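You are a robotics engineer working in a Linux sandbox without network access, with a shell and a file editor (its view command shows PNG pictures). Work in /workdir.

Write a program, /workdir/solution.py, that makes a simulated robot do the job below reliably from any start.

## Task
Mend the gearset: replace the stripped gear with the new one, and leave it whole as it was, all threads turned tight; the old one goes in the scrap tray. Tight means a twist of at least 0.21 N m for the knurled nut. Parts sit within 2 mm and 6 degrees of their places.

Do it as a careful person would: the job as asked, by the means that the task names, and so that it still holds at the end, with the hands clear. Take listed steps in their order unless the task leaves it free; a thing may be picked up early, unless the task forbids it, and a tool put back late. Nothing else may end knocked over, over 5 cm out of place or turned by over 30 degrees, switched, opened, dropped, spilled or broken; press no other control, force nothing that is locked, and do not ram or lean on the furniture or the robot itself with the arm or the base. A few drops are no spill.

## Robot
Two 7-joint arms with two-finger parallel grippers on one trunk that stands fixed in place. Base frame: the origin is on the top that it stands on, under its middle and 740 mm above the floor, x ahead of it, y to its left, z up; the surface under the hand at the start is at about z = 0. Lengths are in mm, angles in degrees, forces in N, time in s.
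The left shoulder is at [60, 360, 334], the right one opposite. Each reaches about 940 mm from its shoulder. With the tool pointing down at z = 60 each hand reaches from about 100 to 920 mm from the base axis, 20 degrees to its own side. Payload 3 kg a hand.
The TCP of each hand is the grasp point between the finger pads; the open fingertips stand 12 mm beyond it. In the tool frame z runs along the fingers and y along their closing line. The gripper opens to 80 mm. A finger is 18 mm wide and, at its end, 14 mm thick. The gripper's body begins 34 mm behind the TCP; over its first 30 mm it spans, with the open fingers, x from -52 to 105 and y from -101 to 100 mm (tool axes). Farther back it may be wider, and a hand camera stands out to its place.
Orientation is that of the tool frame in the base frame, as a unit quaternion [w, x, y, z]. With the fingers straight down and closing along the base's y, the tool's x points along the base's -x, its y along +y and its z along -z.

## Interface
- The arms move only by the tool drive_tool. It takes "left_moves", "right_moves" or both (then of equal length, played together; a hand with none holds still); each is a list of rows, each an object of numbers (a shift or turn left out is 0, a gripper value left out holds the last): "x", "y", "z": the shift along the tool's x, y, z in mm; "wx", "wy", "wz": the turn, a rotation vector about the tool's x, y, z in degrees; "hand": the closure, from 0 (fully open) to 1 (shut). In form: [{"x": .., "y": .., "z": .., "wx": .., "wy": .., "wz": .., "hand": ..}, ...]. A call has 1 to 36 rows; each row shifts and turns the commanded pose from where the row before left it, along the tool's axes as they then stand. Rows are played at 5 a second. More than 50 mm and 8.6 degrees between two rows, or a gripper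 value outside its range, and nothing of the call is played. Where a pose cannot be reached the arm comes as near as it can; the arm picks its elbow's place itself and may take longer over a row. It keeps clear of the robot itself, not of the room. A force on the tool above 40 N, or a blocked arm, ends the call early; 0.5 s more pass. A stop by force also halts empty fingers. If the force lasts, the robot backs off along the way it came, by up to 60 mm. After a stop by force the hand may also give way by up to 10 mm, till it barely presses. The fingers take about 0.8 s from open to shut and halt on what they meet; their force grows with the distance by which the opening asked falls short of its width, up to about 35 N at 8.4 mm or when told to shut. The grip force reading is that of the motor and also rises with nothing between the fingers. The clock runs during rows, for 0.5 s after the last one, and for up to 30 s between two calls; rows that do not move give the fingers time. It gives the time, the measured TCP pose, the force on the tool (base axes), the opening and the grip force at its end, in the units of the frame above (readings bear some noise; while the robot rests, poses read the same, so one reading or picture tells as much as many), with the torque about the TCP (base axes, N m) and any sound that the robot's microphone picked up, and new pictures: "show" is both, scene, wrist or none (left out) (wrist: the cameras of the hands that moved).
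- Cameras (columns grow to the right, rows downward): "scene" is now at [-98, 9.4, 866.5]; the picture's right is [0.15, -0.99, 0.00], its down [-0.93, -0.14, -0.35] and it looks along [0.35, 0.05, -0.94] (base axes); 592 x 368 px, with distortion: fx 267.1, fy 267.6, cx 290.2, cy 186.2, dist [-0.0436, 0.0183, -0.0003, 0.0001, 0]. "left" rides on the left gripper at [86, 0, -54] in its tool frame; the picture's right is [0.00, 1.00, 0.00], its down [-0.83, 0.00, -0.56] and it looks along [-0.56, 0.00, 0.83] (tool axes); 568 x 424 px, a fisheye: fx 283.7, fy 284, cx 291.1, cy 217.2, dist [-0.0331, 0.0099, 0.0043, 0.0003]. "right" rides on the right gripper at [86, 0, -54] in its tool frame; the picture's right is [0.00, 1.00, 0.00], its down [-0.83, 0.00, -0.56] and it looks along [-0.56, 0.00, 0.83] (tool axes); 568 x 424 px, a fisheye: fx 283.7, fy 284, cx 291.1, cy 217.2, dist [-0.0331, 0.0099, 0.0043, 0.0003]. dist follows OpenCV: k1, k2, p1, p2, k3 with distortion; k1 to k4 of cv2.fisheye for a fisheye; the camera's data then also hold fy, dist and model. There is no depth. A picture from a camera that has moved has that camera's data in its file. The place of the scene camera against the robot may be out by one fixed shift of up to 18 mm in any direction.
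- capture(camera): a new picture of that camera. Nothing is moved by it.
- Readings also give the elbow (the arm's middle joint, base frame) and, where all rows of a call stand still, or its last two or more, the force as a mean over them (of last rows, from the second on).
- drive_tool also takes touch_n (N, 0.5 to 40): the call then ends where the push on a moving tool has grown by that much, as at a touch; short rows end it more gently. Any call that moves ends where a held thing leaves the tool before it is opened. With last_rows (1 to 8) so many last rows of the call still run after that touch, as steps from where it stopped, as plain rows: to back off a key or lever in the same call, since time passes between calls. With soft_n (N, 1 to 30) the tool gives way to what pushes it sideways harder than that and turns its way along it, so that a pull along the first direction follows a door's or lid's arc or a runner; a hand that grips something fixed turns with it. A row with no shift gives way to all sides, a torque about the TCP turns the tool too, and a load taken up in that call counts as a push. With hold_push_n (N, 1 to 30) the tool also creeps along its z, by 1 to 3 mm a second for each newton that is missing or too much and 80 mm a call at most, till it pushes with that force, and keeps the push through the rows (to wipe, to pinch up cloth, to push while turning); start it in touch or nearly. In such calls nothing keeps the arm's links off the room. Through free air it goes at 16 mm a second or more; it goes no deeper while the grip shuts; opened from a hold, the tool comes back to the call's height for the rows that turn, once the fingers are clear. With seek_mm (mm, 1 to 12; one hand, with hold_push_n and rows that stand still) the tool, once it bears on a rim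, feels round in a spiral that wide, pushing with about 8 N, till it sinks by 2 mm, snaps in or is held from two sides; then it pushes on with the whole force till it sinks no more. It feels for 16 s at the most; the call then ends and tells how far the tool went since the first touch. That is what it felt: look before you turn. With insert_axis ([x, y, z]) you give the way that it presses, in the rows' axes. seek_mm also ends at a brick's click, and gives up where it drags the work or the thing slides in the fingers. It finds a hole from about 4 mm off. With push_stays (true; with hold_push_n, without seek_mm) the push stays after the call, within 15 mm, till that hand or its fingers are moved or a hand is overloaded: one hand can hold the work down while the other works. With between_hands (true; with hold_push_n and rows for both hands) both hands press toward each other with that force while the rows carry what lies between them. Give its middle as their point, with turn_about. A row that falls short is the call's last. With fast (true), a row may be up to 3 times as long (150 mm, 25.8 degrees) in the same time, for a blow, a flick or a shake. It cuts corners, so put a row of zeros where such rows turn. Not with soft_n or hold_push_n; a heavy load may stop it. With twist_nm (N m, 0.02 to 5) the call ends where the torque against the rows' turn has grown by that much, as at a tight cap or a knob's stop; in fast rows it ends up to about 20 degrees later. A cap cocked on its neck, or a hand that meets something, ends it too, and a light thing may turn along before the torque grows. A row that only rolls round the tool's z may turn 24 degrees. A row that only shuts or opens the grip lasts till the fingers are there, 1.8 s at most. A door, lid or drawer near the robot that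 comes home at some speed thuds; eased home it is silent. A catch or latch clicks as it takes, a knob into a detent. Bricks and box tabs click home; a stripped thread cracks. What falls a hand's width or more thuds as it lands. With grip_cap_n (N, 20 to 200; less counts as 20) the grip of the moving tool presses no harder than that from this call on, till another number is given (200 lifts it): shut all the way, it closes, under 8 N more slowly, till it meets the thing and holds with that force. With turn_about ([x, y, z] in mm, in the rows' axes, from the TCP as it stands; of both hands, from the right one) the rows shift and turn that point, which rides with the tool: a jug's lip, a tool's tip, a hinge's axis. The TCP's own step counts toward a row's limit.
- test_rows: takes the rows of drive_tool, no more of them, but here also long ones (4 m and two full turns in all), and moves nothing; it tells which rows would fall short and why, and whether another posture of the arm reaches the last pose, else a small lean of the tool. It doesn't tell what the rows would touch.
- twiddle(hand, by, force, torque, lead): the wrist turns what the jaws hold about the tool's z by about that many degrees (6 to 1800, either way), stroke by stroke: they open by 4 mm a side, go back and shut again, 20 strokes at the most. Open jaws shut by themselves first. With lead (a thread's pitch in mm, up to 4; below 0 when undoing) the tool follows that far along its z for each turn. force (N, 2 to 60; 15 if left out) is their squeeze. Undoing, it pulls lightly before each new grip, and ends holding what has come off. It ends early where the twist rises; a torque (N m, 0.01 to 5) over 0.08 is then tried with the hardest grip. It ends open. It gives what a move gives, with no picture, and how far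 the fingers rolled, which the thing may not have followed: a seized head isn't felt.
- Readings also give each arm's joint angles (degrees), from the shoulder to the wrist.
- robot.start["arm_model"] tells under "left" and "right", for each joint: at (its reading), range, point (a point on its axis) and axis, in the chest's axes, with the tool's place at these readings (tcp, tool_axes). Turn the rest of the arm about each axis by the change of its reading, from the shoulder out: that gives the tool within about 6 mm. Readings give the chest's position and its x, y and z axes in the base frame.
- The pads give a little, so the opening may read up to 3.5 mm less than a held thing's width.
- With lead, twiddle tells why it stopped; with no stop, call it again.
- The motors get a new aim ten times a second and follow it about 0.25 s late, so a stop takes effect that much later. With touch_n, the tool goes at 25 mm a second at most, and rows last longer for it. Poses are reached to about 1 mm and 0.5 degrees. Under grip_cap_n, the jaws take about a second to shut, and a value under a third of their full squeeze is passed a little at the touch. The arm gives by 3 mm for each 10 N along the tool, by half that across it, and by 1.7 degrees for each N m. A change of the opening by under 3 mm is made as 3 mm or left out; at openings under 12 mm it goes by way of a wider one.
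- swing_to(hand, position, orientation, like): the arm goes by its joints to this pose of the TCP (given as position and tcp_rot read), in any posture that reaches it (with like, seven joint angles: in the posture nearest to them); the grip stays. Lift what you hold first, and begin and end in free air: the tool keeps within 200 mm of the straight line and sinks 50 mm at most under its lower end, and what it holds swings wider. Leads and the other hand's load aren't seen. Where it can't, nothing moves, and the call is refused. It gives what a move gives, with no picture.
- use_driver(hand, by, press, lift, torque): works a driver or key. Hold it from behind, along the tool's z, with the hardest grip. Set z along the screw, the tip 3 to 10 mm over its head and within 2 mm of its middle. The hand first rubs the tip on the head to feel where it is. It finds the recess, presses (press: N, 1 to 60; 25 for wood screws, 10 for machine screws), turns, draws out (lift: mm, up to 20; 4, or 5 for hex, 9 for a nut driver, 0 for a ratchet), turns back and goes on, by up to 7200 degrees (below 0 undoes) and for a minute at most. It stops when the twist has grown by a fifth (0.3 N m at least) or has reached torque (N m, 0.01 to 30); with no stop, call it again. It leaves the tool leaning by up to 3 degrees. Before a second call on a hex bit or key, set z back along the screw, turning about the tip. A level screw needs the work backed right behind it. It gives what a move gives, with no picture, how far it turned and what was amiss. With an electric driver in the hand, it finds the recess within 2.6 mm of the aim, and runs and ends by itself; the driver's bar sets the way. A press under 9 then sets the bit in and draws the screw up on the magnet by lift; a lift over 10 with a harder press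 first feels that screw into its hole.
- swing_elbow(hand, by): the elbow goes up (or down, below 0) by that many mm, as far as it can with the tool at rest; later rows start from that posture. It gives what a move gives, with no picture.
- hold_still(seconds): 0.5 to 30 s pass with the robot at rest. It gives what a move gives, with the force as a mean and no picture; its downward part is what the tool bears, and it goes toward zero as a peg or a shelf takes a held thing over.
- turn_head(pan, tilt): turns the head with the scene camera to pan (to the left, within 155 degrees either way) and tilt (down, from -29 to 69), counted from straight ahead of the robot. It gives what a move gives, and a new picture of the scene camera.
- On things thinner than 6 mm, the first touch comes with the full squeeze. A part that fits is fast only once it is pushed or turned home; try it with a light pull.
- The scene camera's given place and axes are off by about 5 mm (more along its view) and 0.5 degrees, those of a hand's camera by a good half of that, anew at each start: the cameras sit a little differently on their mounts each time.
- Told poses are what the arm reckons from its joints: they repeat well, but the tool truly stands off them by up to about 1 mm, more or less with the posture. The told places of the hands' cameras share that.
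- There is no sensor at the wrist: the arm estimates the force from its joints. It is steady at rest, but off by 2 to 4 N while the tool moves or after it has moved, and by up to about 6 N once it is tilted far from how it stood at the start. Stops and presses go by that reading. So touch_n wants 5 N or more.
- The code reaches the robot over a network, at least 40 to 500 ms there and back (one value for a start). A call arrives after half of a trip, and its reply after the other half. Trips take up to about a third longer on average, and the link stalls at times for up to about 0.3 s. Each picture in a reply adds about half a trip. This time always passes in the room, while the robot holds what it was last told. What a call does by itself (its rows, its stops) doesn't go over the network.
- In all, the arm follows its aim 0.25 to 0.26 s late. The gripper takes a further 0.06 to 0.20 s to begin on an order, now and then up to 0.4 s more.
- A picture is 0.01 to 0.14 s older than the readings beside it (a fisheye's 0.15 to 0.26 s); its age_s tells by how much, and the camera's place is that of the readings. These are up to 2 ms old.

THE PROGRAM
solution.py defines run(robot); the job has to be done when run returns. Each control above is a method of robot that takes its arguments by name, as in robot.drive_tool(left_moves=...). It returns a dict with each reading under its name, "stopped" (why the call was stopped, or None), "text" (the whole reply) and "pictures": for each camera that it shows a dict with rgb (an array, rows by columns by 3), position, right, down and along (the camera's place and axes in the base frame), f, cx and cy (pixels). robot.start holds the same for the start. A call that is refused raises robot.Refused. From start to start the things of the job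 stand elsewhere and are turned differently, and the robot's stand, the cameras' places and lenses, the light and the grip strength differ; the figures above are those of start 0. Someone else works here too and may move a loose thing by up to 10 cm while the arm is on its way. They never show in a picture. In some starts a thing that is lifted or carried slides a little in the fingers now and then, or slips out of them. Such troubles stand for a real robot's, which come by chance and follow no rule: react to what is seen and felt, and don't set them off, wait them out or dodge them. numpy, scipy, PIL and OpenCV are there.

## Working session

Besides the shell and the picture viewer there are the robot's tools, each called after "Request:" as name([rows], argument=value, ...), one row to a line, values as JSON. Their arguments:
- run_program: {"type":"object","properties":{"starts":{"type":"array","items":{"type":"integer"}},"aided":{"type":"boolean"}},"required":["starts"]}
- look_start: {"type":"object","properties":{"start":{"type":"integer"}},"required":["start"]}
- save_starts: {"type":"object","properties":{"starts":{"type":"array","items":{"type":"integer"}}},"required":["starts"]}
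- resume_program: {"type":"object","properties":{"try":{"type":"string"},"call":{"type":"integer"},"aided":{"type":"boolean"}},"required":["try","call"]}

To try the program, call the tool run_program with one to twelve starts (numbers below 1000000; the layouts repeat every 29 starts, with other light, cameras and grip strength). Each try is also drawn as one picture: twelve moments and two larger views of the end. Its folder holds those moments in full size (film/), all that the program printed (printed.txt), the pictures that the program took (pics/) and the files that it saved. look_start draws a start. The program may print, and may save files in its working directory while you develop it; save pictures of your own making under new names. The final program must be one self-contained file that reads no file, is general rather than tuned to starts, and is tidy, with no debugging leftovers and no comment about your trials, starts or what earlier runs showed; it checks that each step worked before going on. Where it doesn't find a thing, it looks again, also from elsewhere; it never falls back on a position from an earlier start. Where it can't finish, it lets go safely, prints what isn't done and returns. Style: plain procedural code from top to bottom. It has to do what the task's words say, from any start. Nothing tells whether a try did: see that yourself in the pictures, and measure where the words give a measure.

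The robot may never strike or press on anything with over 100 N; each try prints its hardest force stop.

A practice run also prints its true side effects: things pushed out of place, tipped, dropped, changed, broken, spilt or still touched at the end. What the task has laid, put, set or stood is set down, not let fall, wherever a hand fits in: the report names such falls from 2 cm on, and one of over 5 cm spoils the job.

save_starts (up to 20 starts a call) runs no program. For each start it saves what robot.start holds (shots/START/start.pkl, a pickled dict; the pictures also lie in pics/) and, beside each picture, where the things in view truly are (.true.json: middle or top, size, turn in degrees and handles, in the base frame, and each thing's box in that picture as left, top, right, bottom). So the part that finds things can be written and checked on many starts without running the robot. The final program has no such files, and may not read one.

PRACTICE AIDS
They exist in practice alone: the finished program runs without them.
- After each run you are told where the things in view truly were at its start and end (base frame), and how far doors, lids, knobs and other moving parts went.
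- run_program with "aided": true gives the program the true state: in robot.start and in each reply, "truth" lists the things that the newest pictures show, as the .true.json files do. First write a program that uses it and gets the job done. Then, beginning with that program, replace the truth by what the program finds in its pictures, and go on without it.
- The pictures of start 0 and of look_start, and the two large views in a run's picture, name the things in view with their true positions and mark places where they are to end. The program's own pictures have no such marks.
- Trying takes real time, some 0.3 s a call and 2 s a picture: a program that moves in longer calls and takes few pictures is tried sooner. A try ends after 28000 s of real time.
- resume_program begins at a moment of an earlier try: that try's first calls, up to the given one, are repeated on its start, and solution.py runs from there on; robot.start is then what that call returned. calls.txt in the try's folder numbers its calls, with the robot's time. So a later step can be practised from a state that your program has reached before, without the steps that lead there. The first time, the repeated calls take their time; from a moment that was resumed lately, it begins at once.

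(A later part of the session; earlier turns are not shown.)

```bash
cd /workdir; cat src/70_survey.py src/80_job.py
```

```text
# ---------------------------------------------------------------- getting to know the bench

def survey(job, stations):
    """Pictures of the bench by both hands from high up; each station is an x and a distance from the middle."""
    shots = []
    for x, aside in [*stations, (470, 360)]:
        for hand, side in zip(HANDS, (1, -1)):
            goal = downward((x, side * aside, 400), 0, 30)
            joints = solve(job.arms[hand], goal[None], np.array([[0.0, -20, 0, 130, 0, 80, 0]]), 60)[0][0]
            job.rest[hand] = joints if aside == 360 else job.rest.get(hand)
            if job.room is None:
                drive(job, hand, goal, 45)
            else:
                travel(job, hand, obstacles(job), joints, goal)
            shots.append(look(job, hand))
    return shots


def levelled(frame):
    return pose((frame[0, 3], frame[1, 3], 0), (0, 0, yaw_of(frame)))


def calibrate(job, hand):
    """Find how the camera really sits on the hand, from pictures of the gearset from three sides."""
    shots, sightings = [], []
    for distance in (200, 170, 170, 200, 230):
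        shot = look_at(job, [hand], carried(job.poses[MOTOR], np.array([0, 0, 85]))[0], distance, shots)
        if shot is not None:
            match, frame = sight_gearset(job, [shot], levelled(job.poses[MOTOR])[:3, 3], 130)
            if match > GEARSET_MATCH:
                if apart(frame, job.poses[MOTOR]) > 25:
                    shots, sightings = [], []
                move_gearset(job, levelled(frame))
                shots.append(shot)
                sightings.append(frame)
        if len(shots) == 3:
            break
    else:
        raise GiveUp("the gearset could not be seen from close by")
    rates = np.vstack([np.hstack([np.eye(3)[:, :2], -shot.camera[:3, :3]]) for shot in shots] + [0.1 * np.eye(5)[2:]])
    first = np.linalg.lstsq(rates, np.concatenate([frame[:3, 3] for frame in sightings] + [np.zeros(3)]), rcond=None)[0]
    job.mounts[hand] = job.mounts[hand] @ pose(first[2:])
    base = pose((*first[:2], 0), (0, 0, yaw_of(sightings[-1])))

    def place(x, shot):
        return shot.camera @ inverse(pose(x[:3], x[3:6])) @ inverse(shot.camera) @ nudged(base, [*x[6:9], 0, 0, x[9]])

    x = fit(gearset_shape(job), remount(job, shots), place, (2, 2, 2, 0.3, 0.3, 0.3, 2, 2, 0.5, 1), (4, 3, 2, 1.5, 1.5))
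    job.mounts[hand] = job.mounts[hand] @ pose(x[:3], x[3:6])
    move_gearset(job, nudged(base, [*x[6:8], 0, 0, 0, x[9]]))
    return remount(job, shots)


def prepare(robot):
    """Look over the bench, find the gearset and the tray, and calibrate both cameras."""
    job = SimpleNamespace(robot=robot, now=robot.start, poses={MOTOR: pose()}, hints={}, held={}, rest={}, room=None,
                          pin=0, phase=0.0, tight=False, arms={hand: make_arm(robot.start, hand) for hand in HANDS})
    job.aim = {hand: tool_of(job, hand) for hand in HANDS}
    job.mounts = {hand: MOUNT for hand in HANDS}
    for name in (NUT, SLEEVE, RETAINER, OLD):
        job.poses[name] = seat_of(job, name)
    return job


def explore(job):
    shots = []
    for stations in ([(470, 200), (290, 170)], [(560, 130), (380, 130), (330, 450)]):
        shots += survey(job, stations)
        match, frame = sight_gearset(job, shots, BENCH, 500)
        if match > 0.1:
            break
    else:
        raise GiveUp("the gearset was not found")
    move_gearset(job, levelled(frame))
    job.worker = max(HANDS, key=lambda hand: np.linalg.norm(job.arms[hand].point[0] - frame[:3, 3]))
    map_room(job, shots)
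    calibrate(job, other_hand(job.worker))
    close = calibrate(job, job.worker)
    job.pin = worn_pin(job, close)
    job.poses[OLD] = seat_of(job, OLD)
    remount(job, shots)
    match, frame = sight_tray(job, shots, BENCH, 500)
    if match > TRAY_MATCH:
        job.poses[TRAY] = frame
    for frame in by_place(colour_search(SHAPES[NEW], shots, [pose()], BENCH, 500, 4), 4, 1):
        if heights_at(job.room, frame[:3, 3]) < 100 and apart(frame, job.poses[MOTOR]) > 80:
            job.poses.setdefault(NEW, frame)
    map_room(job, shots + close)


def register(job, shot, others=()):
    """Measure the gearset afresh in this picture."""
    body, expected = gearset_shape(job), levelled(job.poses[MOTOR])
    frame = fit_pose(body, [shot], expected, (2, 2, 1.5, 0.1, 0.1, 0.5), (4, 3, 2, 1.5, 1.5), others)
    if match_of(body, [shot], frame, others) > GEARSET_MATCH:
        move_gearset(job, frame)
        return
    match, frame = sight_gearset(job, [shot], expected[:3, 3], 140)
    if match > GEARSET_MATCH:
        move_gearset(job, levelled(frame))
    raise Setback("the gearset is not where it was")


def tooth_phase(job, shot, others=()):
    """By how much the two sound gears are turned from having a tooth point at the shaft."""
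    phases = np.arange(-7.5, 7.5, 0.5)
    flanks = shape([teeth(14)], [], {})
    marks = [sum(edge_match(flanks, [shot], job.poses[MOTOR] @ pose((*pin, 65), (0, 0, phase)), others)
                 for k, pin in enumerate(PINS) if k != job.pin) for phase in phases]
    return float(np.angle(np.sum(marks * np.exp(2j * np.pi * phases / 15)), deg=True) / 24)


def sight_on_peg(job, name, shot):
    """The match and pose of a part that is on its shaft or pin, at whatever height and turn."""
    seat, others = seat_of(job, name), solids_of(job, name)
    guesses = [seat @ pose((0, 0, up)) @ turn for turn in attitudes(name, False)
               for up in np.arange(0, PARTS[name]["peg"] - PARTS[name]["seat"] + 1, 2) if up < 19 or name != RETAINER]
    guesses.sort(key=lambda guess: -edge_match(SHAPES[name], [shot], guess, others, 1.5)
                 * colour_match(SHAPES[name], [shot], guess, others))
    return best_fit(SHAPES[name], [shot], guesses[:3], (0.15, 0.15, 1.5, 0.5, 0.5, 3), others)


def is_on_peg(job, name):
    offset = (inverse(seat_of(job, name)) @ job.poses[name])[:3, 3]
    return np.hypot(offset[0], offset[1]) < 4 and offset[2] > -4


def observe(job, name, shot):
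    """Measure a part afresh in this picture, where it was or near by; notes it as lost if it is not there."""
    known = job.poses[name]
    if is_on_peg(job, name):
        register(job, shot)
        match, frame = sight_on_peg(job, name, shot)
    else:
        flat = tilt_of(known) < 3
        match, frame = best_fit(SHAPES[name], [shot], [known], (3, 3, 0.5, 0.2, 0.2, 6) if flat else (2, 2, 1, 3, 3, 3),
                                solids_of(job, name))
        if flat:
            nearby = sight_part(job, name, [shot], known[:3, 3], 30 if match > PART_MATCH else 130)
            match, frame = max((match, frame), nearby, key=lambda entry: entry[0])
    if match < PART_MATCH:
        lose(job, name, known)
        raise Setback(f"the {name} is not where it was")
    job.poses[name] = frame


def search(job, name):
    """Find a part that was lost: near where it was last, then all over the bench."""
    raise GiveUp(f"the {name} was not found")


# ---------------------------------------------------------------- taking and laying down

LEANS = (0, -10, -18, 10, 20, 30, 40)


def opening(name):
    return 2 * PARTS[name]["radius"] + 18


def tip_depth(lean):
    """How far the fingertips reach under the TCP."""
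    return 12 * np.cos(np.radians(lean)) + 9 * abs(np.sin(np.radians(lean)))


def grasps(job, name):
    """The tool poses that take a part across its middle, with what speaks against each."""
    frame, part = job.poses[name], PARTS[name]
    if tilt_of(frame) < 12 or tilt_of(frame) > 168:
        yaws = yaw_of(frame) + {RETAINER: np.arange(0, 360, 60), NEW: np.arange(7.5, 360, 15)}.get(name, np.arange(0, 360, 15))
        foot = middle(name, frame) - (0, 0, part["height"] / 2)
        leans = LEANS[:1] if is_on_peg(job, name) else LEANS
        ways = [(downward(foot + (0, 0, max(part["grip"], tip_depth(lean) + 1.5) + up), yaw, lean),
                 8 * up + (lean != 0) * (45 + 0.5 * abs(lean))) for yaw in yaws for lean in leans for up in (0, 2.5)]
    else:
        ways = []
    return [goal for goal, _ in ways], [cost for _, cost in ways]


def lift_for(job, name):
    """How far over its place a part is clear of it."""
    return max(25, 142 - job.poses[name][2, 3]) if is_on_peg(job, name) else 60


def approach(job, name, hands):
    """Bring an open hand down round a part, looking first; `hands` tells what speaks against each hand."""
    for _ in range(3):
        maps, lift, points = obstacles(job, name), lift_for(job, name), hand_points(opening(name))
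        goals, costs = grasps(job, name)
        ways = {hand: rank(job, hand, maps, goals, np.add(costs, hands[hand]), lift, points) for hand in hands}
        planned, goal = job.poses[name], None
        for hand in sorted((hand for hand in hands if ways[hand]), key=lambda hand: ways[hand][0][0]):
            set_width(job, hand, opening(name))
            goal = hover(job, hand, obstacles(job), ways[hand], lift)
            if goal is not None:
                break
        if goal is None:
            raise GiveUp(f"no hand gets at the {name}")
        observe(job, name, look(job, hand))
        if apart(job.poses[name], planned) < 12:
            goal = min(grasps(job, name)[0], key=lambda other: np.abs(turn_of(inverse(goal) @ other)).sum() + apart(
                other, pose(job.poses[name][:3, 3] - planned[:3, 3]) @ goal))
            drive(job, hand, raised(goal, lift))
            drive(job, hand, raised(goal, 25))
            if drive(job, hand, goal, 5, touch_n=10):
                return hand
            rise(job, hand, goal[2, 3] + lift)
            raise Setback(f"the hand met something on its way down to the {name}")
    raise Setback(f"the {name} does not stay in its place")


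def hold(job, hand, name):
    """Count the part as held, with its middle on the line on which the fingers close."""
    frame = inverse(tool_of(job, hand)) @ job.poses.pop(name)
    frame[1, 3] -= middle(name, frame)[1]
    job.held[hand] = name, frame


def take(job, name, hands):
    """Pick a part up and lift it clear; gives the hand."""
    hand = approach(job, name, hands)
    height = job.aim[hand][2, 3] + lift_for(job, name)
    set_width(job, hand, 0)
    if not -(9 if name == OLD else 4.5) < width_of(job, hand) - 2 * PARTS[name]["radius"] < 2.5:
        set_width(job, hand, opening(name))
        rise(job, hand, height)
        raise Setback(f"the fingers did not close on the {name}")
    hold(job, hand, name)
    if not rise(job, hand, height):
        release(job, hand, height)
        raise Setback(f"the {name} did not come free")
    return hand


def release(job, hand, height):
    """Let go and draw the hand up to this height."""
    name, frame = job.held.pop(hand)
    job.poses[name] = tool_of(job, hand) @ frame
    set_width(job, hand, opening(name))
    rise(job, hand, height)


def measure_hold(job, hand, shot):
    """Measure how the part sits in the fingers, where it may have slid."""
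    name, frame = job.held[hand]
    starts = [nudged(frame, (x, 0, z, 0, 0, 0)) for x, z in ((0, 0), (3, 0), (-3, 0), (0, 3), (0, -3), (0, 6))]
    frames = [nudged(start, fit(SHAPES[name], [shot], lambda x, shot: shot.tool @ nudged(start, x),
                                (2, 1, 2, 1, 4, 3), (6, 4, 3, 2, 1.5, 1.5))) for start in starts]
    matches = [match_of(SHAPES[name], [shot], shot.tool @ frame) for frame in frames]
    if max(matches) > PART_MATCH:
        job.held[hand] = name, frames[np.argmax(matches)]
    return max(matches) > PART_MATCH


def held_solids(job, hand):
    name, frame = job.held[hand]
    return [moved_solid(tool_of(job, hand) @ frame, solid) for solid in SHAPES[name].solids]


def ways_down(job, hand, maps, places, costs, per_degree, lift):
    """The ranked ways to lay the held part on one of these places."""
    name, frame = job.held[hand]
    goals, totals = [], []
    for lean in LEANS:
        for yaw in range(0, 360, 15 if len(places) < 30 else 30):
            turn = downward((0, 0, 0), yaw, lean)
            depth = max(-carried(turn @ frame, SHAPES[name].edges[:, :3])[:, 2].min(), tip_depth(lean) + 1)
            frames = np.tile(turn, (len(places), 1, 1))
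            frames[:, :3, 3] = places + (*-middle(name, turn @ frame)[:2], depth)
            tilt = tilt_of(turn @ frame)
            goals.append(frames)
            totals.append(costs + per_degree * (tilt if name == RETAINER else min(tilt, 180 - tilt)))
    return rank(job, hand, maps, np.vstack(goals), np.concatenate(totals), lift, hand_points(opening(name)))


def set_down(job, hand, goal, lift):
    """Lower the held part till it touches, let go and see where it lies."""
    name = job.held[hand][0]
    drive(job, hand, raised(goal, 22))
    drive(job, hand, raised(goal, -4), 2, touch_n=6)
    if job.aim[hand][2, 3] > goal[2, 3] + 12:
        rise(job, hand, goal[2, 3] + lift)
        job.room[footprint(levelled(goal), 30, 30)] += 20
        raise Setback(f"something is in the way under the {name}")
    release(job, hand, goal[2, 3] + lift)
    left = job.poses[name]
    if tilt_of(left) < 40:
        job.poses[name] = raised(levelled(left), goal[2, 3] - goal[2, 3])
    observe(job, name, look(job, hand))


def lay_on_bench(job, hand, next_hand):
    """Lay the held part on a free place close by, from where `next_hand` can take it."""
    maps = obstacles(job)
    gap = heights_at(CELL * ndimage.distance_transform_edt(maps.snug == 0), GRID[::8, ::8])
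    room = heights_at(CELL * ndimage.distance_transform_edt(maps.snug < 40), GRID[::8, ::8])
    free = (gap > 52) & (GRID[::8, ::8, 0] > 110)
    places = np.column_stack([GRID[::8, ::8][free], np.zeros(free.sum())])
    costs = 0.1 * np.linalg.norm(places[:, :2] - job.aim[hand][:2, 3], axis=1) + 0.3 * (110 - room[free]).clip(0)
    costs += 0.1 * np.linalg.norm(places - job.poses[MOTOR][:3, 3], axis=1)
    for user in {hand, next_hand}:
        costs += 0.4 * (np.abs(np.linalg.norm(places[:, :2] - job.arms[user].point[0, :2], axis=1) - 500) - 150).clip(0)
    best = np.argsort(costs)[:150]
    goal = hover(job, hand, maps, ways_down(job, hand, maps, places[best], costs[best], 3, 60), 60)
    if goal is None:
        raise GiveUp("there is no free place on the bench")
    set_down(job, hand, goal, 60)


# ---------------------------------------------------------------- the scrap tray

def in_tray(job):
    if TRAY not in job.poses:
        return False
    x, y, z = middle(OLD, inverse(job.poses[TRAY]) @ job.poses[OLD])
    return abs(x) < 48 and abs(y) < 33 and z < 24


def lay_in_tray(job, hand):
    """Lay the held gear in the tray; says False if this hand cannot get there."""
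    for _ in range(3):
        maps, planned = obstacles(job), job.poses[TRAY]
        offsets = np.array([(x, y, 5) for x in (-15, 0, 15) for y in (-8, 0, 8)])
        ways = ways_down(job, hand, obstacles(job), carried(planned, offsets), 0.3 * np.abs(offsets).sum(1), 1, 70)
        goal = hover(job, hand, maps, [way for way in ways if way[0] < 90], 70)
        if goal is None:
            return False
        match, frame = sight_tray(job, [look(job, hand)], planned[:3, 3], 140, held_solids(job, hand))
        if match < TRAY_MATCH:
            del job.poses[TRAY]
            return False
        job.poses[TRAY] = frame
        if apart(frame, planned) < 5 and abs(frame[:2, 0] @ planned[:2, 1]) < 0.1:
            set_down(job, hand, goal, 70)
            return True
    return False


def scrap(job, name):
    """One move of the stripped gear toward the tray."""
    spans = {hand: np.linalg.norm(job.arms[hand].point[0, :2] - job.poses[TRAY][:2, 3]) for hand in HANDS}
    better = min(HANDS, key=lambda hand: abs(spans[hand] - 500))
    hand = take(job, name, {hand: 0.3 * max(0, 320 - spans[hand]) + 15 * (hand != job.worker) for hand in HANDS})
    if not lay_in_tray(job, hand):
        lay_on_bench(job, hand, better)


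# ---------------------------------------------------------------- the nut

def twiddle(job, by, **options):
    hand = job.worker
    job.now = job.robot.twiddle(hand=hand, by=by, lead=np.sign(by) * PITCH, force=30, **options)
    job.aim[hand] = tool_of(job, hand)
    return job.now["stopped"] or ""


def undo_nut(job):
    """Turn the nut off its thread and lift it clear."""
    hand = approach(job, NUT, {job.worker: 0})
    for _ in range(8):
        if "come off" in twiddle(job, -1800):
            job.poses[NUT] = tool_of(job, hand) @ pose((0, 0, PARTS[NUT]["grip"]), (0, 180, 0))
            hold(job, hand, NUT)
            rise(job, hand, 158)
            return hand
        drive(job, hand, downward((*job.poses[MOTOR][:2, 3], job.aim[hand][2, 3]), yaw_of(job.aim[hand]) + 180))
    rise(job, hand, 170)
    raise Setback("the nut does not come off")


def tighten_nut(job):
    """Turn the nut, which the open hand stands round, down till it is tight."""
    hand = job.worker
    for _ in range(8):
        stopped = twiddle(job, 1800, torque=TORQUE)
        print("twiddle", job.now["text"][-300:], job.now[hand + "_position"])
        if stopped:
            break
        drive(job, hand, downward((*job.poses[MOTOR][:2, 3], job.aim[hand][2, 3]), yaw_of(job.aim[hand]) + 180))
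    set_width(job, hand, opening(NUT))
    rise(job, hand, 158)
    observe(job, NUT, look(job, hand))
    job.tight = is_seated(job, NUT)


# ---------------------------------------------------------------- taking apart and building up

def take_off(job, name):
    hand = undo_nut(job) if name == NUT and is_on_peg(job, NUT) else take(job, name, either_hand(job))
    lay_on_bench(job, hand, job.worker)


def is_off(job, name):
    x, y, z = middle(name, inverse(job.poses[MOTOR]) @ job.poses[name])
    return z < 40 or np.hypot(x, y) > 80


def either_hand(job):
    return {job.worker: 0, other_hand(job.worker): 45}


def seat_turns(job, name):
    """The turns about its axis with which the part fits its seat."""
    return np.arange(0, 360, PARTS[name]["turn"] or 15) + (job.phase if name == NEW else 0)


def aim_at_seat(job, hand, up):
    """Look at the held part and its seat; gives the tool pose, near the present one, that seats it."""
    shot = look(job, hand)
    measure_hold(job, hand, shot)
    name, frame = job.held[hand]
    register(job, shot, held_solids(job, hand))
    seat = pose(seat_of(job, name)[:3, 3], (0, 0, yaw_of(job.poses[MOTOR])))
    if name == NEW:
        job.phase = tooth_phase(job, shot, held_solids(job, hand))
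    turns = seat_turns(job, name) if PARTS[name]["turn"] else [yaw_of(inverse(seat) @ shot.tool @ frame)]
    goal = min((seat @ spun(turn) @ inverse(frame) for turn in turns),
               key=lambda goal: np.linalg.norm(turn_of(inverse(shot.tool) @ goal)))
    drive(job, hand, raised(goal, up))
    return goal


def insert(job, hand):
    """Bring the held part down onto its shaft or pin."""
    name, frame = job.held[hand]
    part, maps = PARTS[name], obstacles(job)
    lift, over_peg = 142 - part["seat"], part["peg"] - part["seat"] + 4
    goals = [seat_of(job, name) @ spun(turn) @ inverse(frame) for turn in seat_turns(job, name)]
    ways = rank(job, hand, maps, goals, np.zeros(len(goals)), lift, hand_points(opening(name)) - (0, 0, 2))
    if hover(job, hand, maps, ways, lift) is None:
        return False
    goal = aim_at_seat(job, hand, lift)
    drive(job, hand, raised(goal, over_peg + 4), 8, touch_n=10)
    goal = aim_at_seat(job, hand, over_peg)
    drive(job, hand, raised(goal, -2), 2, touch_n=8)
    print("insert", name, round(job.aim[hand][2, 3] - goal[2, 3], 1), job.now[hand + "_contact_force"])
    look(job, hand)
    if name == NUT:
        job.poses[NUT] = tool_of(job, hand) @ job.held.pop(hand)[1]
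        tighten_nut(job)
        return True
    release(job, hand, goal[2, 3] + lift)
    observe(job, name, look(job, hand))
    return True


def put_on(job, name):
    """One move of a part toward its seat."""
    hand = take(job, name, either_hand(job))
    frame = job.held[hand][1]
    if hand != job.worker or abs(frame[2, 2]) < 0.99 or not insert(job, hand):
        lay_on_bench(job, hand, job.worker)


def is_home(job, name):
    return is_seated(job, name) and (name != NUT or job.tight)


def bring(job, name, arrived, move):
    """Repeat a move of a part, looking for it where need be, till it has arrived."""
    for _ in range(12):
        try:
            for hand in list(job.held):
                lay_on_bench(job, hand, job.worker)
            if name not in job.poses:
                search(job, name)
            if arrived(job, name):
                return
            move(job, name)
        except Setback as trouble:
            print("Setback:", trouble)
    raise GiveUp(f"the {name} could not be brought to its place")


def mend(job):
    explore(job)
    for name in (NUT, SLEEVE, RETAINER):
        bring(job, name, is_off, take_off)
    bring(job, OLD, lambda job, name: in_tray(job), scrap)
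    for name in (NEW, RETAINER, SLEEVE, NUT):
        bring(job, name, is_home, put_on)
    rest(job, job.worker)


def run(robot):
    job = prepare(robot)
    try:
        mend(job)
        print("The gearset is mended.")
    except GiveUp as trouble:
        print("Not done:", trouble)
```

```bash
cd /workdir; cat build.sh dev/tail.py dev/off.py dev/lay.py dev/sheet.py dev/crop.py
```

```text
#!/bin/bash
cd /workdir; cat src/[1-8]*.py > final.py; if [ "$1" = final ]; then cp final.py solution.py; else cat final.py dev/tail.py > solution.py; fi; python -m pyflakes final.py 2>/dev/null; python -c "import ast;ast.parse(open('solution.py').read())"; wc -l final.py


# ======== development only: log and record
import pickle as _pk, time as _time, traceback as _tb, builtins as _bi
_LOG = open("log.txt", "w"); _REC = []; _T = {}; _SHORT = []
_NAMES = {"knurled nut": NUT, "spacer sleeve": SLEEVE, "retainer plate": RETAINER, "stripped gear": OLD, "new gear": NEW, "scrap tray": TRAY}
def _log(*a): _bi.print(*a, file=_LOG); _LOG.flush()
def print(*a):
    _log("##", *a); _SHORT.append(" ".join(map(str, a))[:90])
def _r(v, n=1): return np.round(np.asarray(v, float), n).tolist()
class _Robot:
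    def __init__(self, robot): self._r = robot; self.start = robot.start; self.Refused = robot.Refused; self.n = 0
    def __getattr__(self, name):
        def call(**k):
            self.n += 1
            try: r = getattr(self._r, name)(**k)
            except self._r.Refused as e:
                _REC.append((name, k, e.args)); _log(f"{self.n} {name} REFUSED {e}"[:300]); raise
            _REC.append((name, k, {a: ({c: dict(p, rgb=cv2.imencode('.png', p['rgb'])[1]) for c, p in b.items()} if a == 'pictures' else b) for a, b in r.items()}))
            for t in r.get("truth") or []:
                if t["name"] in _NAMES: _T[_NAMES[t["name"]]] = (t["centre"], t["yaw"], t["tilt"])
            h = k.get("hand") or ("left" if "left_moves" in k else "right")
            if name == "test_rows":
                if "fall short" in r["text"]: _log(f"{self.n} test_rows", r["text"][:300].replace("\n", " "))
            elif h + "_position" in r:
                extra = {a: b for a, b in k.items() if a not in ("hand", "left_moves", "right_moves", "position", "orientation", "like")}
                off = f" like_off={np.abs(np.subtract(k['like'], r[h + '_joint angles'])).max():.0f}" if "like" in k else ""
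                _log(f"{self.n} {name[:5]} {h[0]} t={r['time_s']:.0f} p={r[h + '_position']} w={r[h + '_gripper_width']} F={_r(r[h + '_contact_force'], 0)} j={[int(j) for j in r[h + '_joint angles']]}{off} {extra or ''} {(r['stopped'] or '')[:110]}")
            return r
        return call
def _wrap(name, show):
    f = globals()[name]
    def g(*a, **k):
        out = f(*a, **k); _log("   >", name, show(out, *a)); return out
    globals()[name] = g
def _nm(body): return next((n for n, s in SHAPES.items() if s is body), "set")
def _ps(T): return None if T is None else f"{_r(T[:3, 3])} yaw {yaw_of(T):.1f} tilt {tilt_of(T):.1f}"
_wrap("best_fit", lambda o, body, *a: f"{_nm(body)} m={o[0]:.2f} {_ps(o[1])} true {_T.get(_nm(body))}")
_wrap("register", lambda o, job, shot, *a: f"{_ps(job.poses[MOTOR])} m={match_of(gearset_shape(job), [shot], job.poses[MOTOR], *a):.2f}")
_wrap("calibrate", lambda o, job, h: f"{h} {_r((inverse(MOUNT) @ job.mounts[h])[:3, 3])} {_r(turn_of(inverse(MOUNT) @ job.mounts[h]), 2)} {_ps(job.poses[MOTOR])}")
_wrap("measure_hold", lambda o, job, h, shot: f"{job.held[h][0]} m={match_of(SHAPES[job.held[h][0]], [shot], shot.tool @ job.held[h][1]):.2f} {_r(job.held[h][1][:3, 3])} axis {_r(np.degrees(job.held[h][1][:2, 2]))} world {_ps(shot.tool @ job.held[h][1])} true {_T.get(job.held[h][0])}")
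_wrap("tooth_phase", lambda o, *a: round(o, 1))
_wrap("rank", lambda o, job, h, maps, goals, *a: f"{h} {len(goals)}->{len(o)} " + (f"cost {o[0][0]:.0f} at {_r(o[0][1][:3, 3], 0)} j={_r(o[0][2], 0)}" if o else ""))
_run = run
def run(robot):
    t0 = _time.process_time()
    try: _run(_Robot(robot))
    except Exception:
        _log(_tb.format_exc()); _SHORT.append("CRASH " + _tb.format_exc()[-300:])
    _pk.dump(dict(start=robot.start, calls=_REC), open("rec.pkl", "wb"))
    _bi.print(" | ".join(_SHORT)[-700:], f"cpu {_time.process_time() - t0:.0f}")
import pickle,glob,sys,json,time
for f in sorted(glob.glob('/workdir/src/[1-8]*.py')): exec(compile(open(f).read(),f,'exec'))
np.set_printoptions(suppress=True,precision=2,linewidth=160)
def tool_of(p,q):
    T=np.eye(4); T[:3,:3]=Rotation.from_quat([*q[1:],q[0]]).as_matrix(); T[:3,3]=p; return T
def cam_of(pic):
    T=np.eye(4); R=np.stack([pic['right'],pic['down'],pic['along']],1); u,_,v=np.linalg.svd(R); T[:3,:3]=u@v; T[:3,3]=pic['position']; return T
def old_shot(s,mount=MOUNT,w=80):
    sh=make_shot(s['pic'],tool_of(*s['pose']),mount,w); sh.hand=s['h']; return sh
def draw(shot,items,scale=2,others=(),box=None):
    im=cv2.resize((255*(shot.lens['rgb']/255.)**.7).astype(np.uint8)[:,:,::-1],None,fx=scale,fy=scale,interpolation=cv2.INTER_CUBIC)
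    for k,(body,T) in enumerate(items):
        e=edges_in_sight(shot,body,T,others)
        for u in project(shot,carried(T,e[:,:3])): cv2.circle(im,(int(((u[0]+.5)*scale-.5)*16),int(((u[1]+.5)*scale-.5)*16)),12,[(0,255,0),(255,0,255),(255,255,0)][k%3],-1,cv2.LINE_AA,4)
    if box: im=im[int(box[1]*scale):int(box[3]*scale),int(box[0]*scale):int(box[2]*scale)]
    return im
def sheet(ims,cols,out='/workdir/dev/a.png'):
    H=max(i.shape[0] for i in ims);W=max(i.shape[1] for i in ims); S=np.zeros((H*((len(ims)+cols-1)//cols),W*cols,3),np.uint8)
    for k,i in enumerate(ims): S[k//cols*H:k//cols*H+i.shape[0],k%cols*W:k%cols*W+i.shape[1]]=i if i.ndim==3 else i[...,None]
    cv2.imwrite(out,S)
import json,glob,numpy as np
def layout(s):
    L={}
    for st in (s,s+29):
        for f in glob.glob(f'shots/{st}/pics/*.true.json'):
            for t in json.load(open(f))['things']: L.setdefault(t['name'],t)
    return L
if __name__=='__main__':
  for s in range(29):
    L=layout(s); g=np.array(L['knurled nut']['centre'][:2]); n=np.array(L['new gear']['centre'][:2]); t=L.get('scrap',L.get('scrap tray')); tt=np.array(t.get('top',t.get('centre'))[:2]) if t else np.zeros(2)
    f=L.get('gear leaflet',dict(yaw=-90,centre=[999,0,0])); a=np.radians(f['yaw']+90); nn=np.array([np.cos(a),np.sin(a)])
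    D=lambda p:'L%3d R%3d'%(np.hypot(*(p-(60,360))),np.hypot(*(p-(60,-360))))
    print(s,'set',g,D(g),'| new',n,D(n),'to set %d'%np.hypot(*(n-g)),'to leaflet %d'%((f['centre'][:2]-n)@nn-96),'| tray',tt,t and t['yaw'],D(tt),'| leaflet %d'%((f['centre'][:2]-g)@nn-96),L.get('enamel mug',{}).get('centre'))
import sys,cv2,numpy as np
out=sys.argv[1]; cols=int(sys.argv[2]); sc=float(sys.argv[3]); fs=sys.argv[4:]
ims=[]
for f in fs:
    im=cv2.imread(f); im=cv2.resize(im,None,fx=sc,fy=sc,interpolation=cv2.INTER_CUBIC if sc>1 else cv2.INTER_AREA)
    cv2.putText(im,'/'.join(f.split('/')[-3:]),(5,14),0,0.45,(0,255,255),1); ims.append(im)
H=max(i.shape[0] for i in ims);W=max(i.shape[1] for i in ims)
rows=(len(ims)+cols-1)//cols
S=np.zeros((H*rows,W*cols,3),np.uint8)
for k,i in enumerate(ims): S[k//cols*H:k//cols*H+i.shape[0],k%cols*W:k%cols*W+i.shape[1]]=i
cv2.imwrite(out,S)
import sys,cv2,numpy as np
# crop.py out cols scale x0 y0 x1 y1 files...
out=sys.argv[1]; cols=int(sys.argv[2]); sc=float(sys.argv[3]); x0,y0,x1,y1=map(int,sys.argv[4:8]); fs=sys.argv[8:]
ims=[]
for f in fs:
    im=cv2.imread(f)[y0:y1,x0:x1]; im=(255*(im/255.)**0.7).astype(np.uint8)
    im=cv2.resize(im,None,fx=sc,fy=sc,interpolation=cv2.INTER_CUBIC)
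    cv2.putText(im,f.split('/')[-3][:14]+'/'+f.split('/')[-1],(5,14),0,0.45,(0,255,255),1); ims.append(im)
H=max(i.shape[0] for i in ims);W=max(i.shape[1] for i in ims)
rows=(len(ims)+cols-1)//cols
S=np.zeros((H*rows,W*cols,3),np.uint8)
for k,i in enumerate(ims): S[k//cols*H:k//cols*H+i.shape[0],k%cols*W:k%cols*W+i.shape[1]]=i
cv2.imwrite(out,S)
```

```bash
cd /workdir; cut -c1-230 runs/011_start0/log.txt | head -60; echo ......; cut -c1-230 runs/011_start19/log.txt | sed -n 1,60p
```

```text
1 drive l t=2 p=[470.2, 200.2, 400.2] w=80.2 F=[-0.0, 2.0, -2.0] j=[5, -2, 11, 109, 8, 101, 16]  
2 drive l t=2 p=[470.4, 200.4, 400.1] w=80.2 F=[0.0, 2.0, -2.0] j=[5, -2, 11, 109, 8, 102, 16] {'show': 'wrist'} 
3 drive r t=4 p=[469.8, -200.2, 399.7] w=80.2 F=[2.0, 0.0, 0.0] j=[16, -2, 1, 109, 8, 101, 16]  
4 drive r t=5 p=[469.9, -200.4, 399.9] w=80.2 F=[2.0, -0.0, 0.0] j=[15, -2, 1, 109, 8, 101, 16] {'show': 'wrist'} 
5 drive l t=7 p=[289.6, 170.5, 399.7] w=80.2 F=[1.0, -1.0, -1.0] j=[10, -31, 15, 136, 18, 102, 21]  
6 drive l t=8 p=[290.0, 170.4, 399.8] w=80.2 F=[1.0, -1.0, -1.0] j=[10, -31, 15, 136, 18, 102, 21] {'show': 'wrist'} 
7 drive r t=10 p=[290.0, -170.4, 399.2] w=80.2 F=[2.0, 0.0, -0.0] j=[20, -30, 7, 136, 16, 100, 24]  
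8 drive r t=10 p=[290.4, -170.4, 399.3] w=80.2 F=[2.0, 0.0, -0.0] j=[20, -30, 7, 136, 16, 100, 24] {'show': 'wrist'} 
9 drive l t=13 p=[470.0, 359.9, 399.7] w=80.2 F=[-2.0, -0.0, -1.0] j=[0, -6, 0, 113, 0, 103, 0]  
10 drive l t=15 p=[470.0, 359.9, 399.7] w=80.2 F=[-2.0, -0.0, -1.0] j=[0, -6, 0, 113, 0, 103, 0] {'show': 'wrist'} 
11 drive r t=17 p=[470.3, -360.5, 399.9] w=80.2 F=[2.0, -2.0, -1.0] j=[9, -6, -8, 113, 0, 102, 0]  
12 drive r t=17 p=[470.3, -360.4, 399.8] w=80.2 F=[1.0, -2.0, -0.0] j=[9, -6, -8, 113, 0, 102, 0] {'show': 'wrist'} 
   > best_fit set m=0.40 [242.2, 56.8, 4.1] yaw -0.6 tilt 0.4 true None
   > rank left 108->275 cost 38 at [265.0, 44.0, 196.0] j=[57.0, -16.0, 0.0, 159.0, -0.0, 37.0, -153.0]
13 drive l t=24 p=[470.0, 359.9, 399.7] w=80.2 F=[-2.0, -0.0, -1.0] j=[0, -6, 0, 113, 0, 103, 0]  
14 swing l t=29 p=[265.3, 43.8, 379.5] w=80.2 F=[-1.0, 1.0, -2.0] j=[56, -32, 0, 143, 0, 69, -152] like_off=0  
15 swing l t=30 p=[264.9, 43.6, 195.9] w=80.2 F=[-0.0, -1.0, -0.0] j=[57, -16, 0, 159, 0, 36, -152] like_off=0  
17 drive l t=31 p=[264.9, 43.6, 196.1] w=80.2 F=[-0.0, -0.0, -0.0] j=[57, -16, 0, 159, 0, 36, -152] {'show': 'wrist'} 
   > best_fit set m=0.51 [249.5, 62.0, 5.2] yaw -0.1 tilt 0.2 true None
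   > rank left 108->267 cost 40 at [254.0, 70.0, 172.0] j=[56.0, -17.0, 0.0, 165.0, -0.0, 32.0, -64.0]
18 drive l t=33 p=[264.9, 43.6, 196.1] w=80.2 F=[-0.0, -0.0, -0.0] j=[57, -16, 0, 159, 0, 36, -152]  
19 swing l t=36 p=[254.4, 70.5, 171.2] w=80.2 F=[-0.0, 0.0, 0.0] j=[55, -16, 1, 164, 0, 31, -64] like_off=1  
21 drive l t=37 p=[254.8, 70.5, 172.2] w=80.2 F=[-0.0, 0.0, 1.0] j=[55, -17, 1, 164, 0, 32, -64] {'show': 'wrist'} 
   > best_fit set m=0.55 [243.1, 64.4, 5.3] yaw -0.0 tilt 0.2 true None
   > rank left 108->265 cost 39 at [254.0, 58.0, 171.0] j=[55.0, -9.0, 0.0, 153.0, 8.0, 49.0, 19.0]
22 drive l t=39 p=[254.8, 70.5, 172.2] w=80.2 F=[-0.0, 0.0, 0.0] j=[55, -17, 1, 164, 0, 32, -64]  
23 swing l t=42 p=[254.4, 57.8, 170.7] w=80.2 F=[0.0, 2.0, -1.0] j=[51, -8, 3, 153, 8, 48, 18] like_off=3  
25 drive l t=43 p=[254.4, 57.8, 170.8] w=80.2 F=[0.0, 2.0, -1.0] j=[51, -8, 3, 153, 8, 48, 18] {'show': 'wrist'} 
   > best_fit set m=0.51 [241.6, 57.3, 5.7] yaw -0.1 tilt 0.2 true None
   > calibrate left [4.5, -0.5, 5.7] [-0.02, -0.12, -0.18] [245.0, 60.0, 0.0] yaw 0.0 tilt 0.0
   > rank right 108->0 
   > rank right 108->0 
   > rank right 108->0 
   > rank right 108->0 
   > rank right 108->8 cost 31 at [185.0, -45.0, 335.0] j=[68.0, -38.0, 0.0, 154.0, 0.0, 65.0, 8.0]
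26 drive r t=46 p=[470.3, -360.4, 399.8] w=80.2 F=[1.0, -2.0, -0.0] j=[9, -6, -8, 113, 0, 102, 0]  
27 swing l t=48 p=[470.1, 359.9, 400.3] w=80.2 F=[-1.0, -1.0, -1.0] j=[2, -6, -2, 113, 0, 102, 0] like_off=2  
28 swing r t=51 p=[184.2, -44.7, 335.1] w=80.2 F=[1.0, -1.0, -2.0] j=[68, -38, 0, 153, 0, 64, 8] like_off=0  
30 drive r t=52 p=[184.7, -44.7, 335.2] w=80.2 F=[1.0, -1.0, -2.0] j=[68, -38, 0, 153, 0, 64, 8] {'show': 'wrist'} 
   > best_fit set m=0.44 [242.3, 56.3, -0.4] yaw 0.7 tilt 0.2 true None
## Not done: the gearset could not be seen from close by
......
1 drive l t=2 p=[469.6, 199.9, 399.3] w=80.0 F=[3.0, -1.0, 1.0] j=[9, -2, 6, 109, 8, 101, 16]  
2 drive l t=2 p=[470.1, 200.1, 399.2] w=80.0 F=[3.0, -1.0, 1.0] j=[9, -2, 6, 109, 8, 101, 16] {'show': 'wrist'} 
3 drive r t=4 p=[470.3, -200.5, 400.2] w=80.0 F=[2.0, -2.0, -1.0] j=[-9, -3, 26, 109, 9, 101, 15]  
4 drive r t=5 p=[470.3, -200.2, 400.1] w=80.0 F=[1.0, -2.0, -1.0] j=[-9, -2, 26, 109, 9, 102, 15] {'show': 'wrist'} 
5 drive l t=7 p=[289.6, 169.8, 399.2] w=80.0 F=[3.0, -1.0, 0.0] j=[15, -30, 11, 136, 18, 101, 22]  
6 drive l t=8 p=[290.1, 169.8, 399.3] w=80.0 F=[3.0, -1.0, 0.0] j=[15, -30, 11, 136, 18, 101, 22] {'show': 'wrist'} 
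7 drive r t=10 p=[289.5, -169.6, 399.6] w=80.0 F=[2.0, -2.0, -2.0] j=[-3, -34, 26, 135, 22, 104, 15]  
8 drive r t=11 p=[290.0, -169.8, 399.6] w=80.0 F=[2.0, -2.0, -2.0] j=[-3, -33, 26, 135, 22, 104, 15] {'show': 'wrist'} 
9 drive l t=13 p=[470.1, 360.3, 400.0] w=80.0 F=[1.0, -0.0, 1.0] j=[3, -6, -3, 113, 0, 102, 0]  
10 drive l t=14 p=[469.8, 359.9, 400.1] w=80.0 F=[1.0, -0.0, 1.0] j=[3, -6, -3, 113, 0, 102, 0] {'show': 'wrist'} 
11 drive r t=16 p=[470.0, -360.1, 399.4] w=80.0 F=[0.0, -1.0, 0.0] j=[-14, -6, 13, 113, 1, 102, -1]  
12 drive r t=17 p=[469.9, -360.0, 399.4] w=80.0 F=[0.0, -1.0, 0.0] j=[-14, -6, 13, 113, 1, 102, -1] {'show': 'wrist'} 
   > best_fit set m=0.39 [247.2, -37.5, 2.4] yaw 0.2 tilt 0.2 true None
   > rank right 108->284 cost 37 at [274.0, -38.0, 196.0] j=[56.0, -14.0, 0.0, 157.0, 0.0, 37.0, -123.0]
13 drive r t=24 p=[469.9, -359.9, 399.4] w=80.0 F=[0.0, -1.0, 0.0] j=[-14, -6, 13, 113, 1, 102, -1]  
14 swing r t=27 p=[273.1, -37.2, 380.2] w=80.0 F=[2.0, -3.0, 0.0] j=[55, -30, 0, 141, 0, 69, -124] like_off=1  
15 swing r t=29 p=[273.9, -37.6, 195.9] w=80.0 F=[1.0, -1.0, -0.0] j=[55, -14, 0, 157, 0, 37, -124] like_off=1  
17 drive r t=30 p=[273.9, -37.6, 196.0] w=80.0 F=[1.0, -2.0, -0.0] j=[55, -14, 0, 157, 0, 37, -124] {'show': 'wrist'} 
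   > best_fit set m=0.55 [247.7, -41.4, 6.9] yaw -0.1 tilt 0.1 true None
   > rank right 108->283 cost 37 at [248.0, -51.0, 172.0] j=[59.0, -15.0, 0.0, 163.0, 0.0, 32.0, -31.0]
18 drive r t=32 p=[273.9, -37.6, 196.0] w=80.0 F=[1.0, -1.0, -0.0] j=[55, -14, 0, 157, 0, 37, -124]  
19 swing r t=35 p=[248.0, -51.0, 171.7] w=80.0 F=[2.0, -1.0, -0.0] j=[56, -14, 2, 162, 1, 32, -32] like_off=2  
21 drive r t=36 p=[248.0, -51.0, 171.6] w=80.0 F=[2.0, -1.0, -0.0] j=[56, -14, 2, 162, 1, 32, -32] {'show': 'wrist'} 
   > best_fit set m=0.47 [243.4, -42.2, 6.5] yaw -0.2 tilt 0.4 true None
   > rank right 108->278 cost 36 at [235.0, -37.0, 172.0] j=[62.0, -14.0, -0.0, 162.0, 0.0, 32.0, 92.0]
22 drive r t=38 p=[248.0, -51.0, 171.6] w=80.0 F=[2.0, -1.0, -0.0] j=[56, -14, 2, 162, 1, 32, -32]  
23 swing r t=41 p=[235.6, -37.7, 171.3] w=80.0 F=[3.0, -1.0, -2.0] j=[58, -13, 3, 161, 1, 32, 90] like_off=3  
25 drive r t=42 p=[235.6, -37.7, 171.3] w=80.0 F=[3.0, -1.0, -2.0] j=[58, -13, 3, 161, 1, 32, 90] {'show': 'wrist'} 
   > best_fit set m=0.49 [243.6, -37.8, 6.3] yaw -0.3 tilt 0.4 true None
   > calibrate right [-1.9, -0.3, 7.0] [0.4, 0.12, 0.11] [244.8, -40.0, 0.0] yaw -0.2 tilt 0.0
   > rank left 108->9 cost 45 at [339.0, -40.0, 296.0] j=[55.0, -8.0, -0.0, 133.0, -0.0, 55.0, -125.0]
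26 drive l t=45 p=[469.7, 359.9, 400.1] w=80.0 F=[1.0, -0.0, 1.0] j=[3, -6, -3, 113, 0, 102, 0]  
27 swing r t=48 p=[470.1, -360.8, 399.6] w=80.0 F=[1.0, -2.0, -2.0] j=[0, -6, 0, 113, 0, 102, 0] like_off=1  
28 swing l t=52 p=[339.1, -40.4, 379.5] w=80.0 F=[1.0, 1.0, -1.0] j=[53, -12, 1, 125, 0, 67, -125] like_off=2  
29 swing l t=53 p=[339.1, -39.8, 295.8] w=80.0 F=[0.0, 2.0, 2.0] j=[53, -7, 1, 133, 0, 54, -125] like_off=2  
31 drive l t=54 p=[339.1, -39.8, 295.9] w=80.0 F=[0.0, 2.0, 2.0] j=[53, -7, 1, 133, 0, 54, -125] {'show': 'wrist'} 
   > best_fit set m=0.45 [245.5, -38.5, -1.7] yaw -0.3 tilt 0.3 true None
   > rank left 108->304 cost 3 at [246.0, -29.0, 172.0] j=[65.0, -3.0, -0.0, 150.0, 0.0, 33.0, -25.0]
32 drive l t=56 p=[339.1, -39.8, 295.9] w=80.0 F=[0.0, 2.0, 2.0] j=[53, -7, 1, 133, 0, 54, -125]  
33 swing l t=59 p=[245.5, -28.7, 171.7] w=80.0 F=[2.0, 1.0, -0.0] j=[59, -3, 5, 150, 0, 33, -25] like_off=5  
35 drive l t=60 p=[245.6, -28.8, 171.9] w=80.0 F=[2.0, 1.0, -0.0] j=[59, -3, 5, 150, 0, 33, -25] {'show': 'wrist'} 
   > best_fit set m=0.47 [244.0, -42.2, -3.6] yaw -0.1 tilt 0.0 true None
   > rank left 108->303 cost 2 at [234.0, -42.0, 172.0] j=[67.0, -2.0, -0.0, 149.0, 0.0, 34.0, 67.0]
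36 drive l t=62 p=[245.6, -28.8, 171.9] w=80.0 F=[2.0, 1.0, -0.0] j=[59, -3, 5, 150, 0, 33, -25]  
37 swing l t=64 p=[234.6, -41.9, 172.0] w=80.0 F=[0.0, 3.0, 3.0] j=[55, -2, 11, 148, 0, 33, 66] like_off=11  
39 drive l t=65 p=[234.5, -42.0, 172.0] w=80.0 F=[0.0, 3.0, 3.0] j=[55, -2, 11, 148, 0, 33, 66] {'show': 'wrist'} 
   > best_fit set m=0.46 [247.8, -41.9, -3.4] yaw -0.1 tilt 0.1 true None
   > calibrate left [2.1, 0.2, -4.0] [0.0, -0.09, 0.12] [245.9, -40.0, 0.0] yaw -0.3 tilt 0.0
   > best_fit tray m=0.62 [284.0, 182.2, -2.7] yaw 69.7 tilt 0.0 true ([283.0, 183.0, 14.0], -110.0, 0)
   > rank left 48->128 cost 1 at [246.0, -40.0, 124.0] j=[65.0, 0.0, -0.0, 149.0, 0.0, 31.0, 65.0]
40 drive l t=71 p=[234.5, -41.9, 172.0] w=51.1 F=[0.0, 3.0, 3.0] j=[55, -2, 11, 148, 0, 33, 66]  
41 swing l t=72 p=[245.8, -39.8, 154.9] w=51.1 F=[1.0, 0.0, 1.0] j=[54, 0, 10, 148, 0, 31, 64] like_off=10  
43 drive l t=73 p=[245.7, -39.9, 155.1] w=51.1 F=[1.0, 0.0, 1.0] j=[54, 0, 10, 148, 0, 31, 64] {'show': 'wrist'} 
   > register [245.8, -39.8, -0.4] yaw -0.2 tilt 0.1 m=0.46
   > best_fit nut m=0.45 [245.9, -39.8, 110.2] yaw -0.2 tilt 0.0 true ([245.0, -40.0, 117.0], -90.0, 0)
44 drive l t=74 p=[245.7, -39.9, 155.1] w=51.1 F=[1.0, 0.0, 1.0] j=[54, 0, 10, 148, 0, 31, 64]  
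45 drive l t=75 p=[245.9, -40.0, 149.1] w=51.1 F=[1.0, 2.0, 0.0] j=[54, 1, 10, 148, 0, 30, 65]  
46 drive l t=76 p=[245.6, -40.3, 123.7] w=51.1 F=[1.0, 3.0, 0.0] j=[54, 5, 10, 148, -1, 26, 66] {'touch_n': 10} 
47 twidd l t=139 p=[245.6, -39.7, 126.7] w=50.8 F=[1.0, 1.0, 2.0] j=[45, 5, 18, 148, -5, 27, 98] {'by': -1800, 'lead': np.float64(-1.75), 'force': 30} 
48 drive l t=140 p=[245.6, -39.6, 126.6] w=50.8 F=[1.0, 1.0, 2.0] j=[45, 5, 19, 148, -3, 26, 97]  
```

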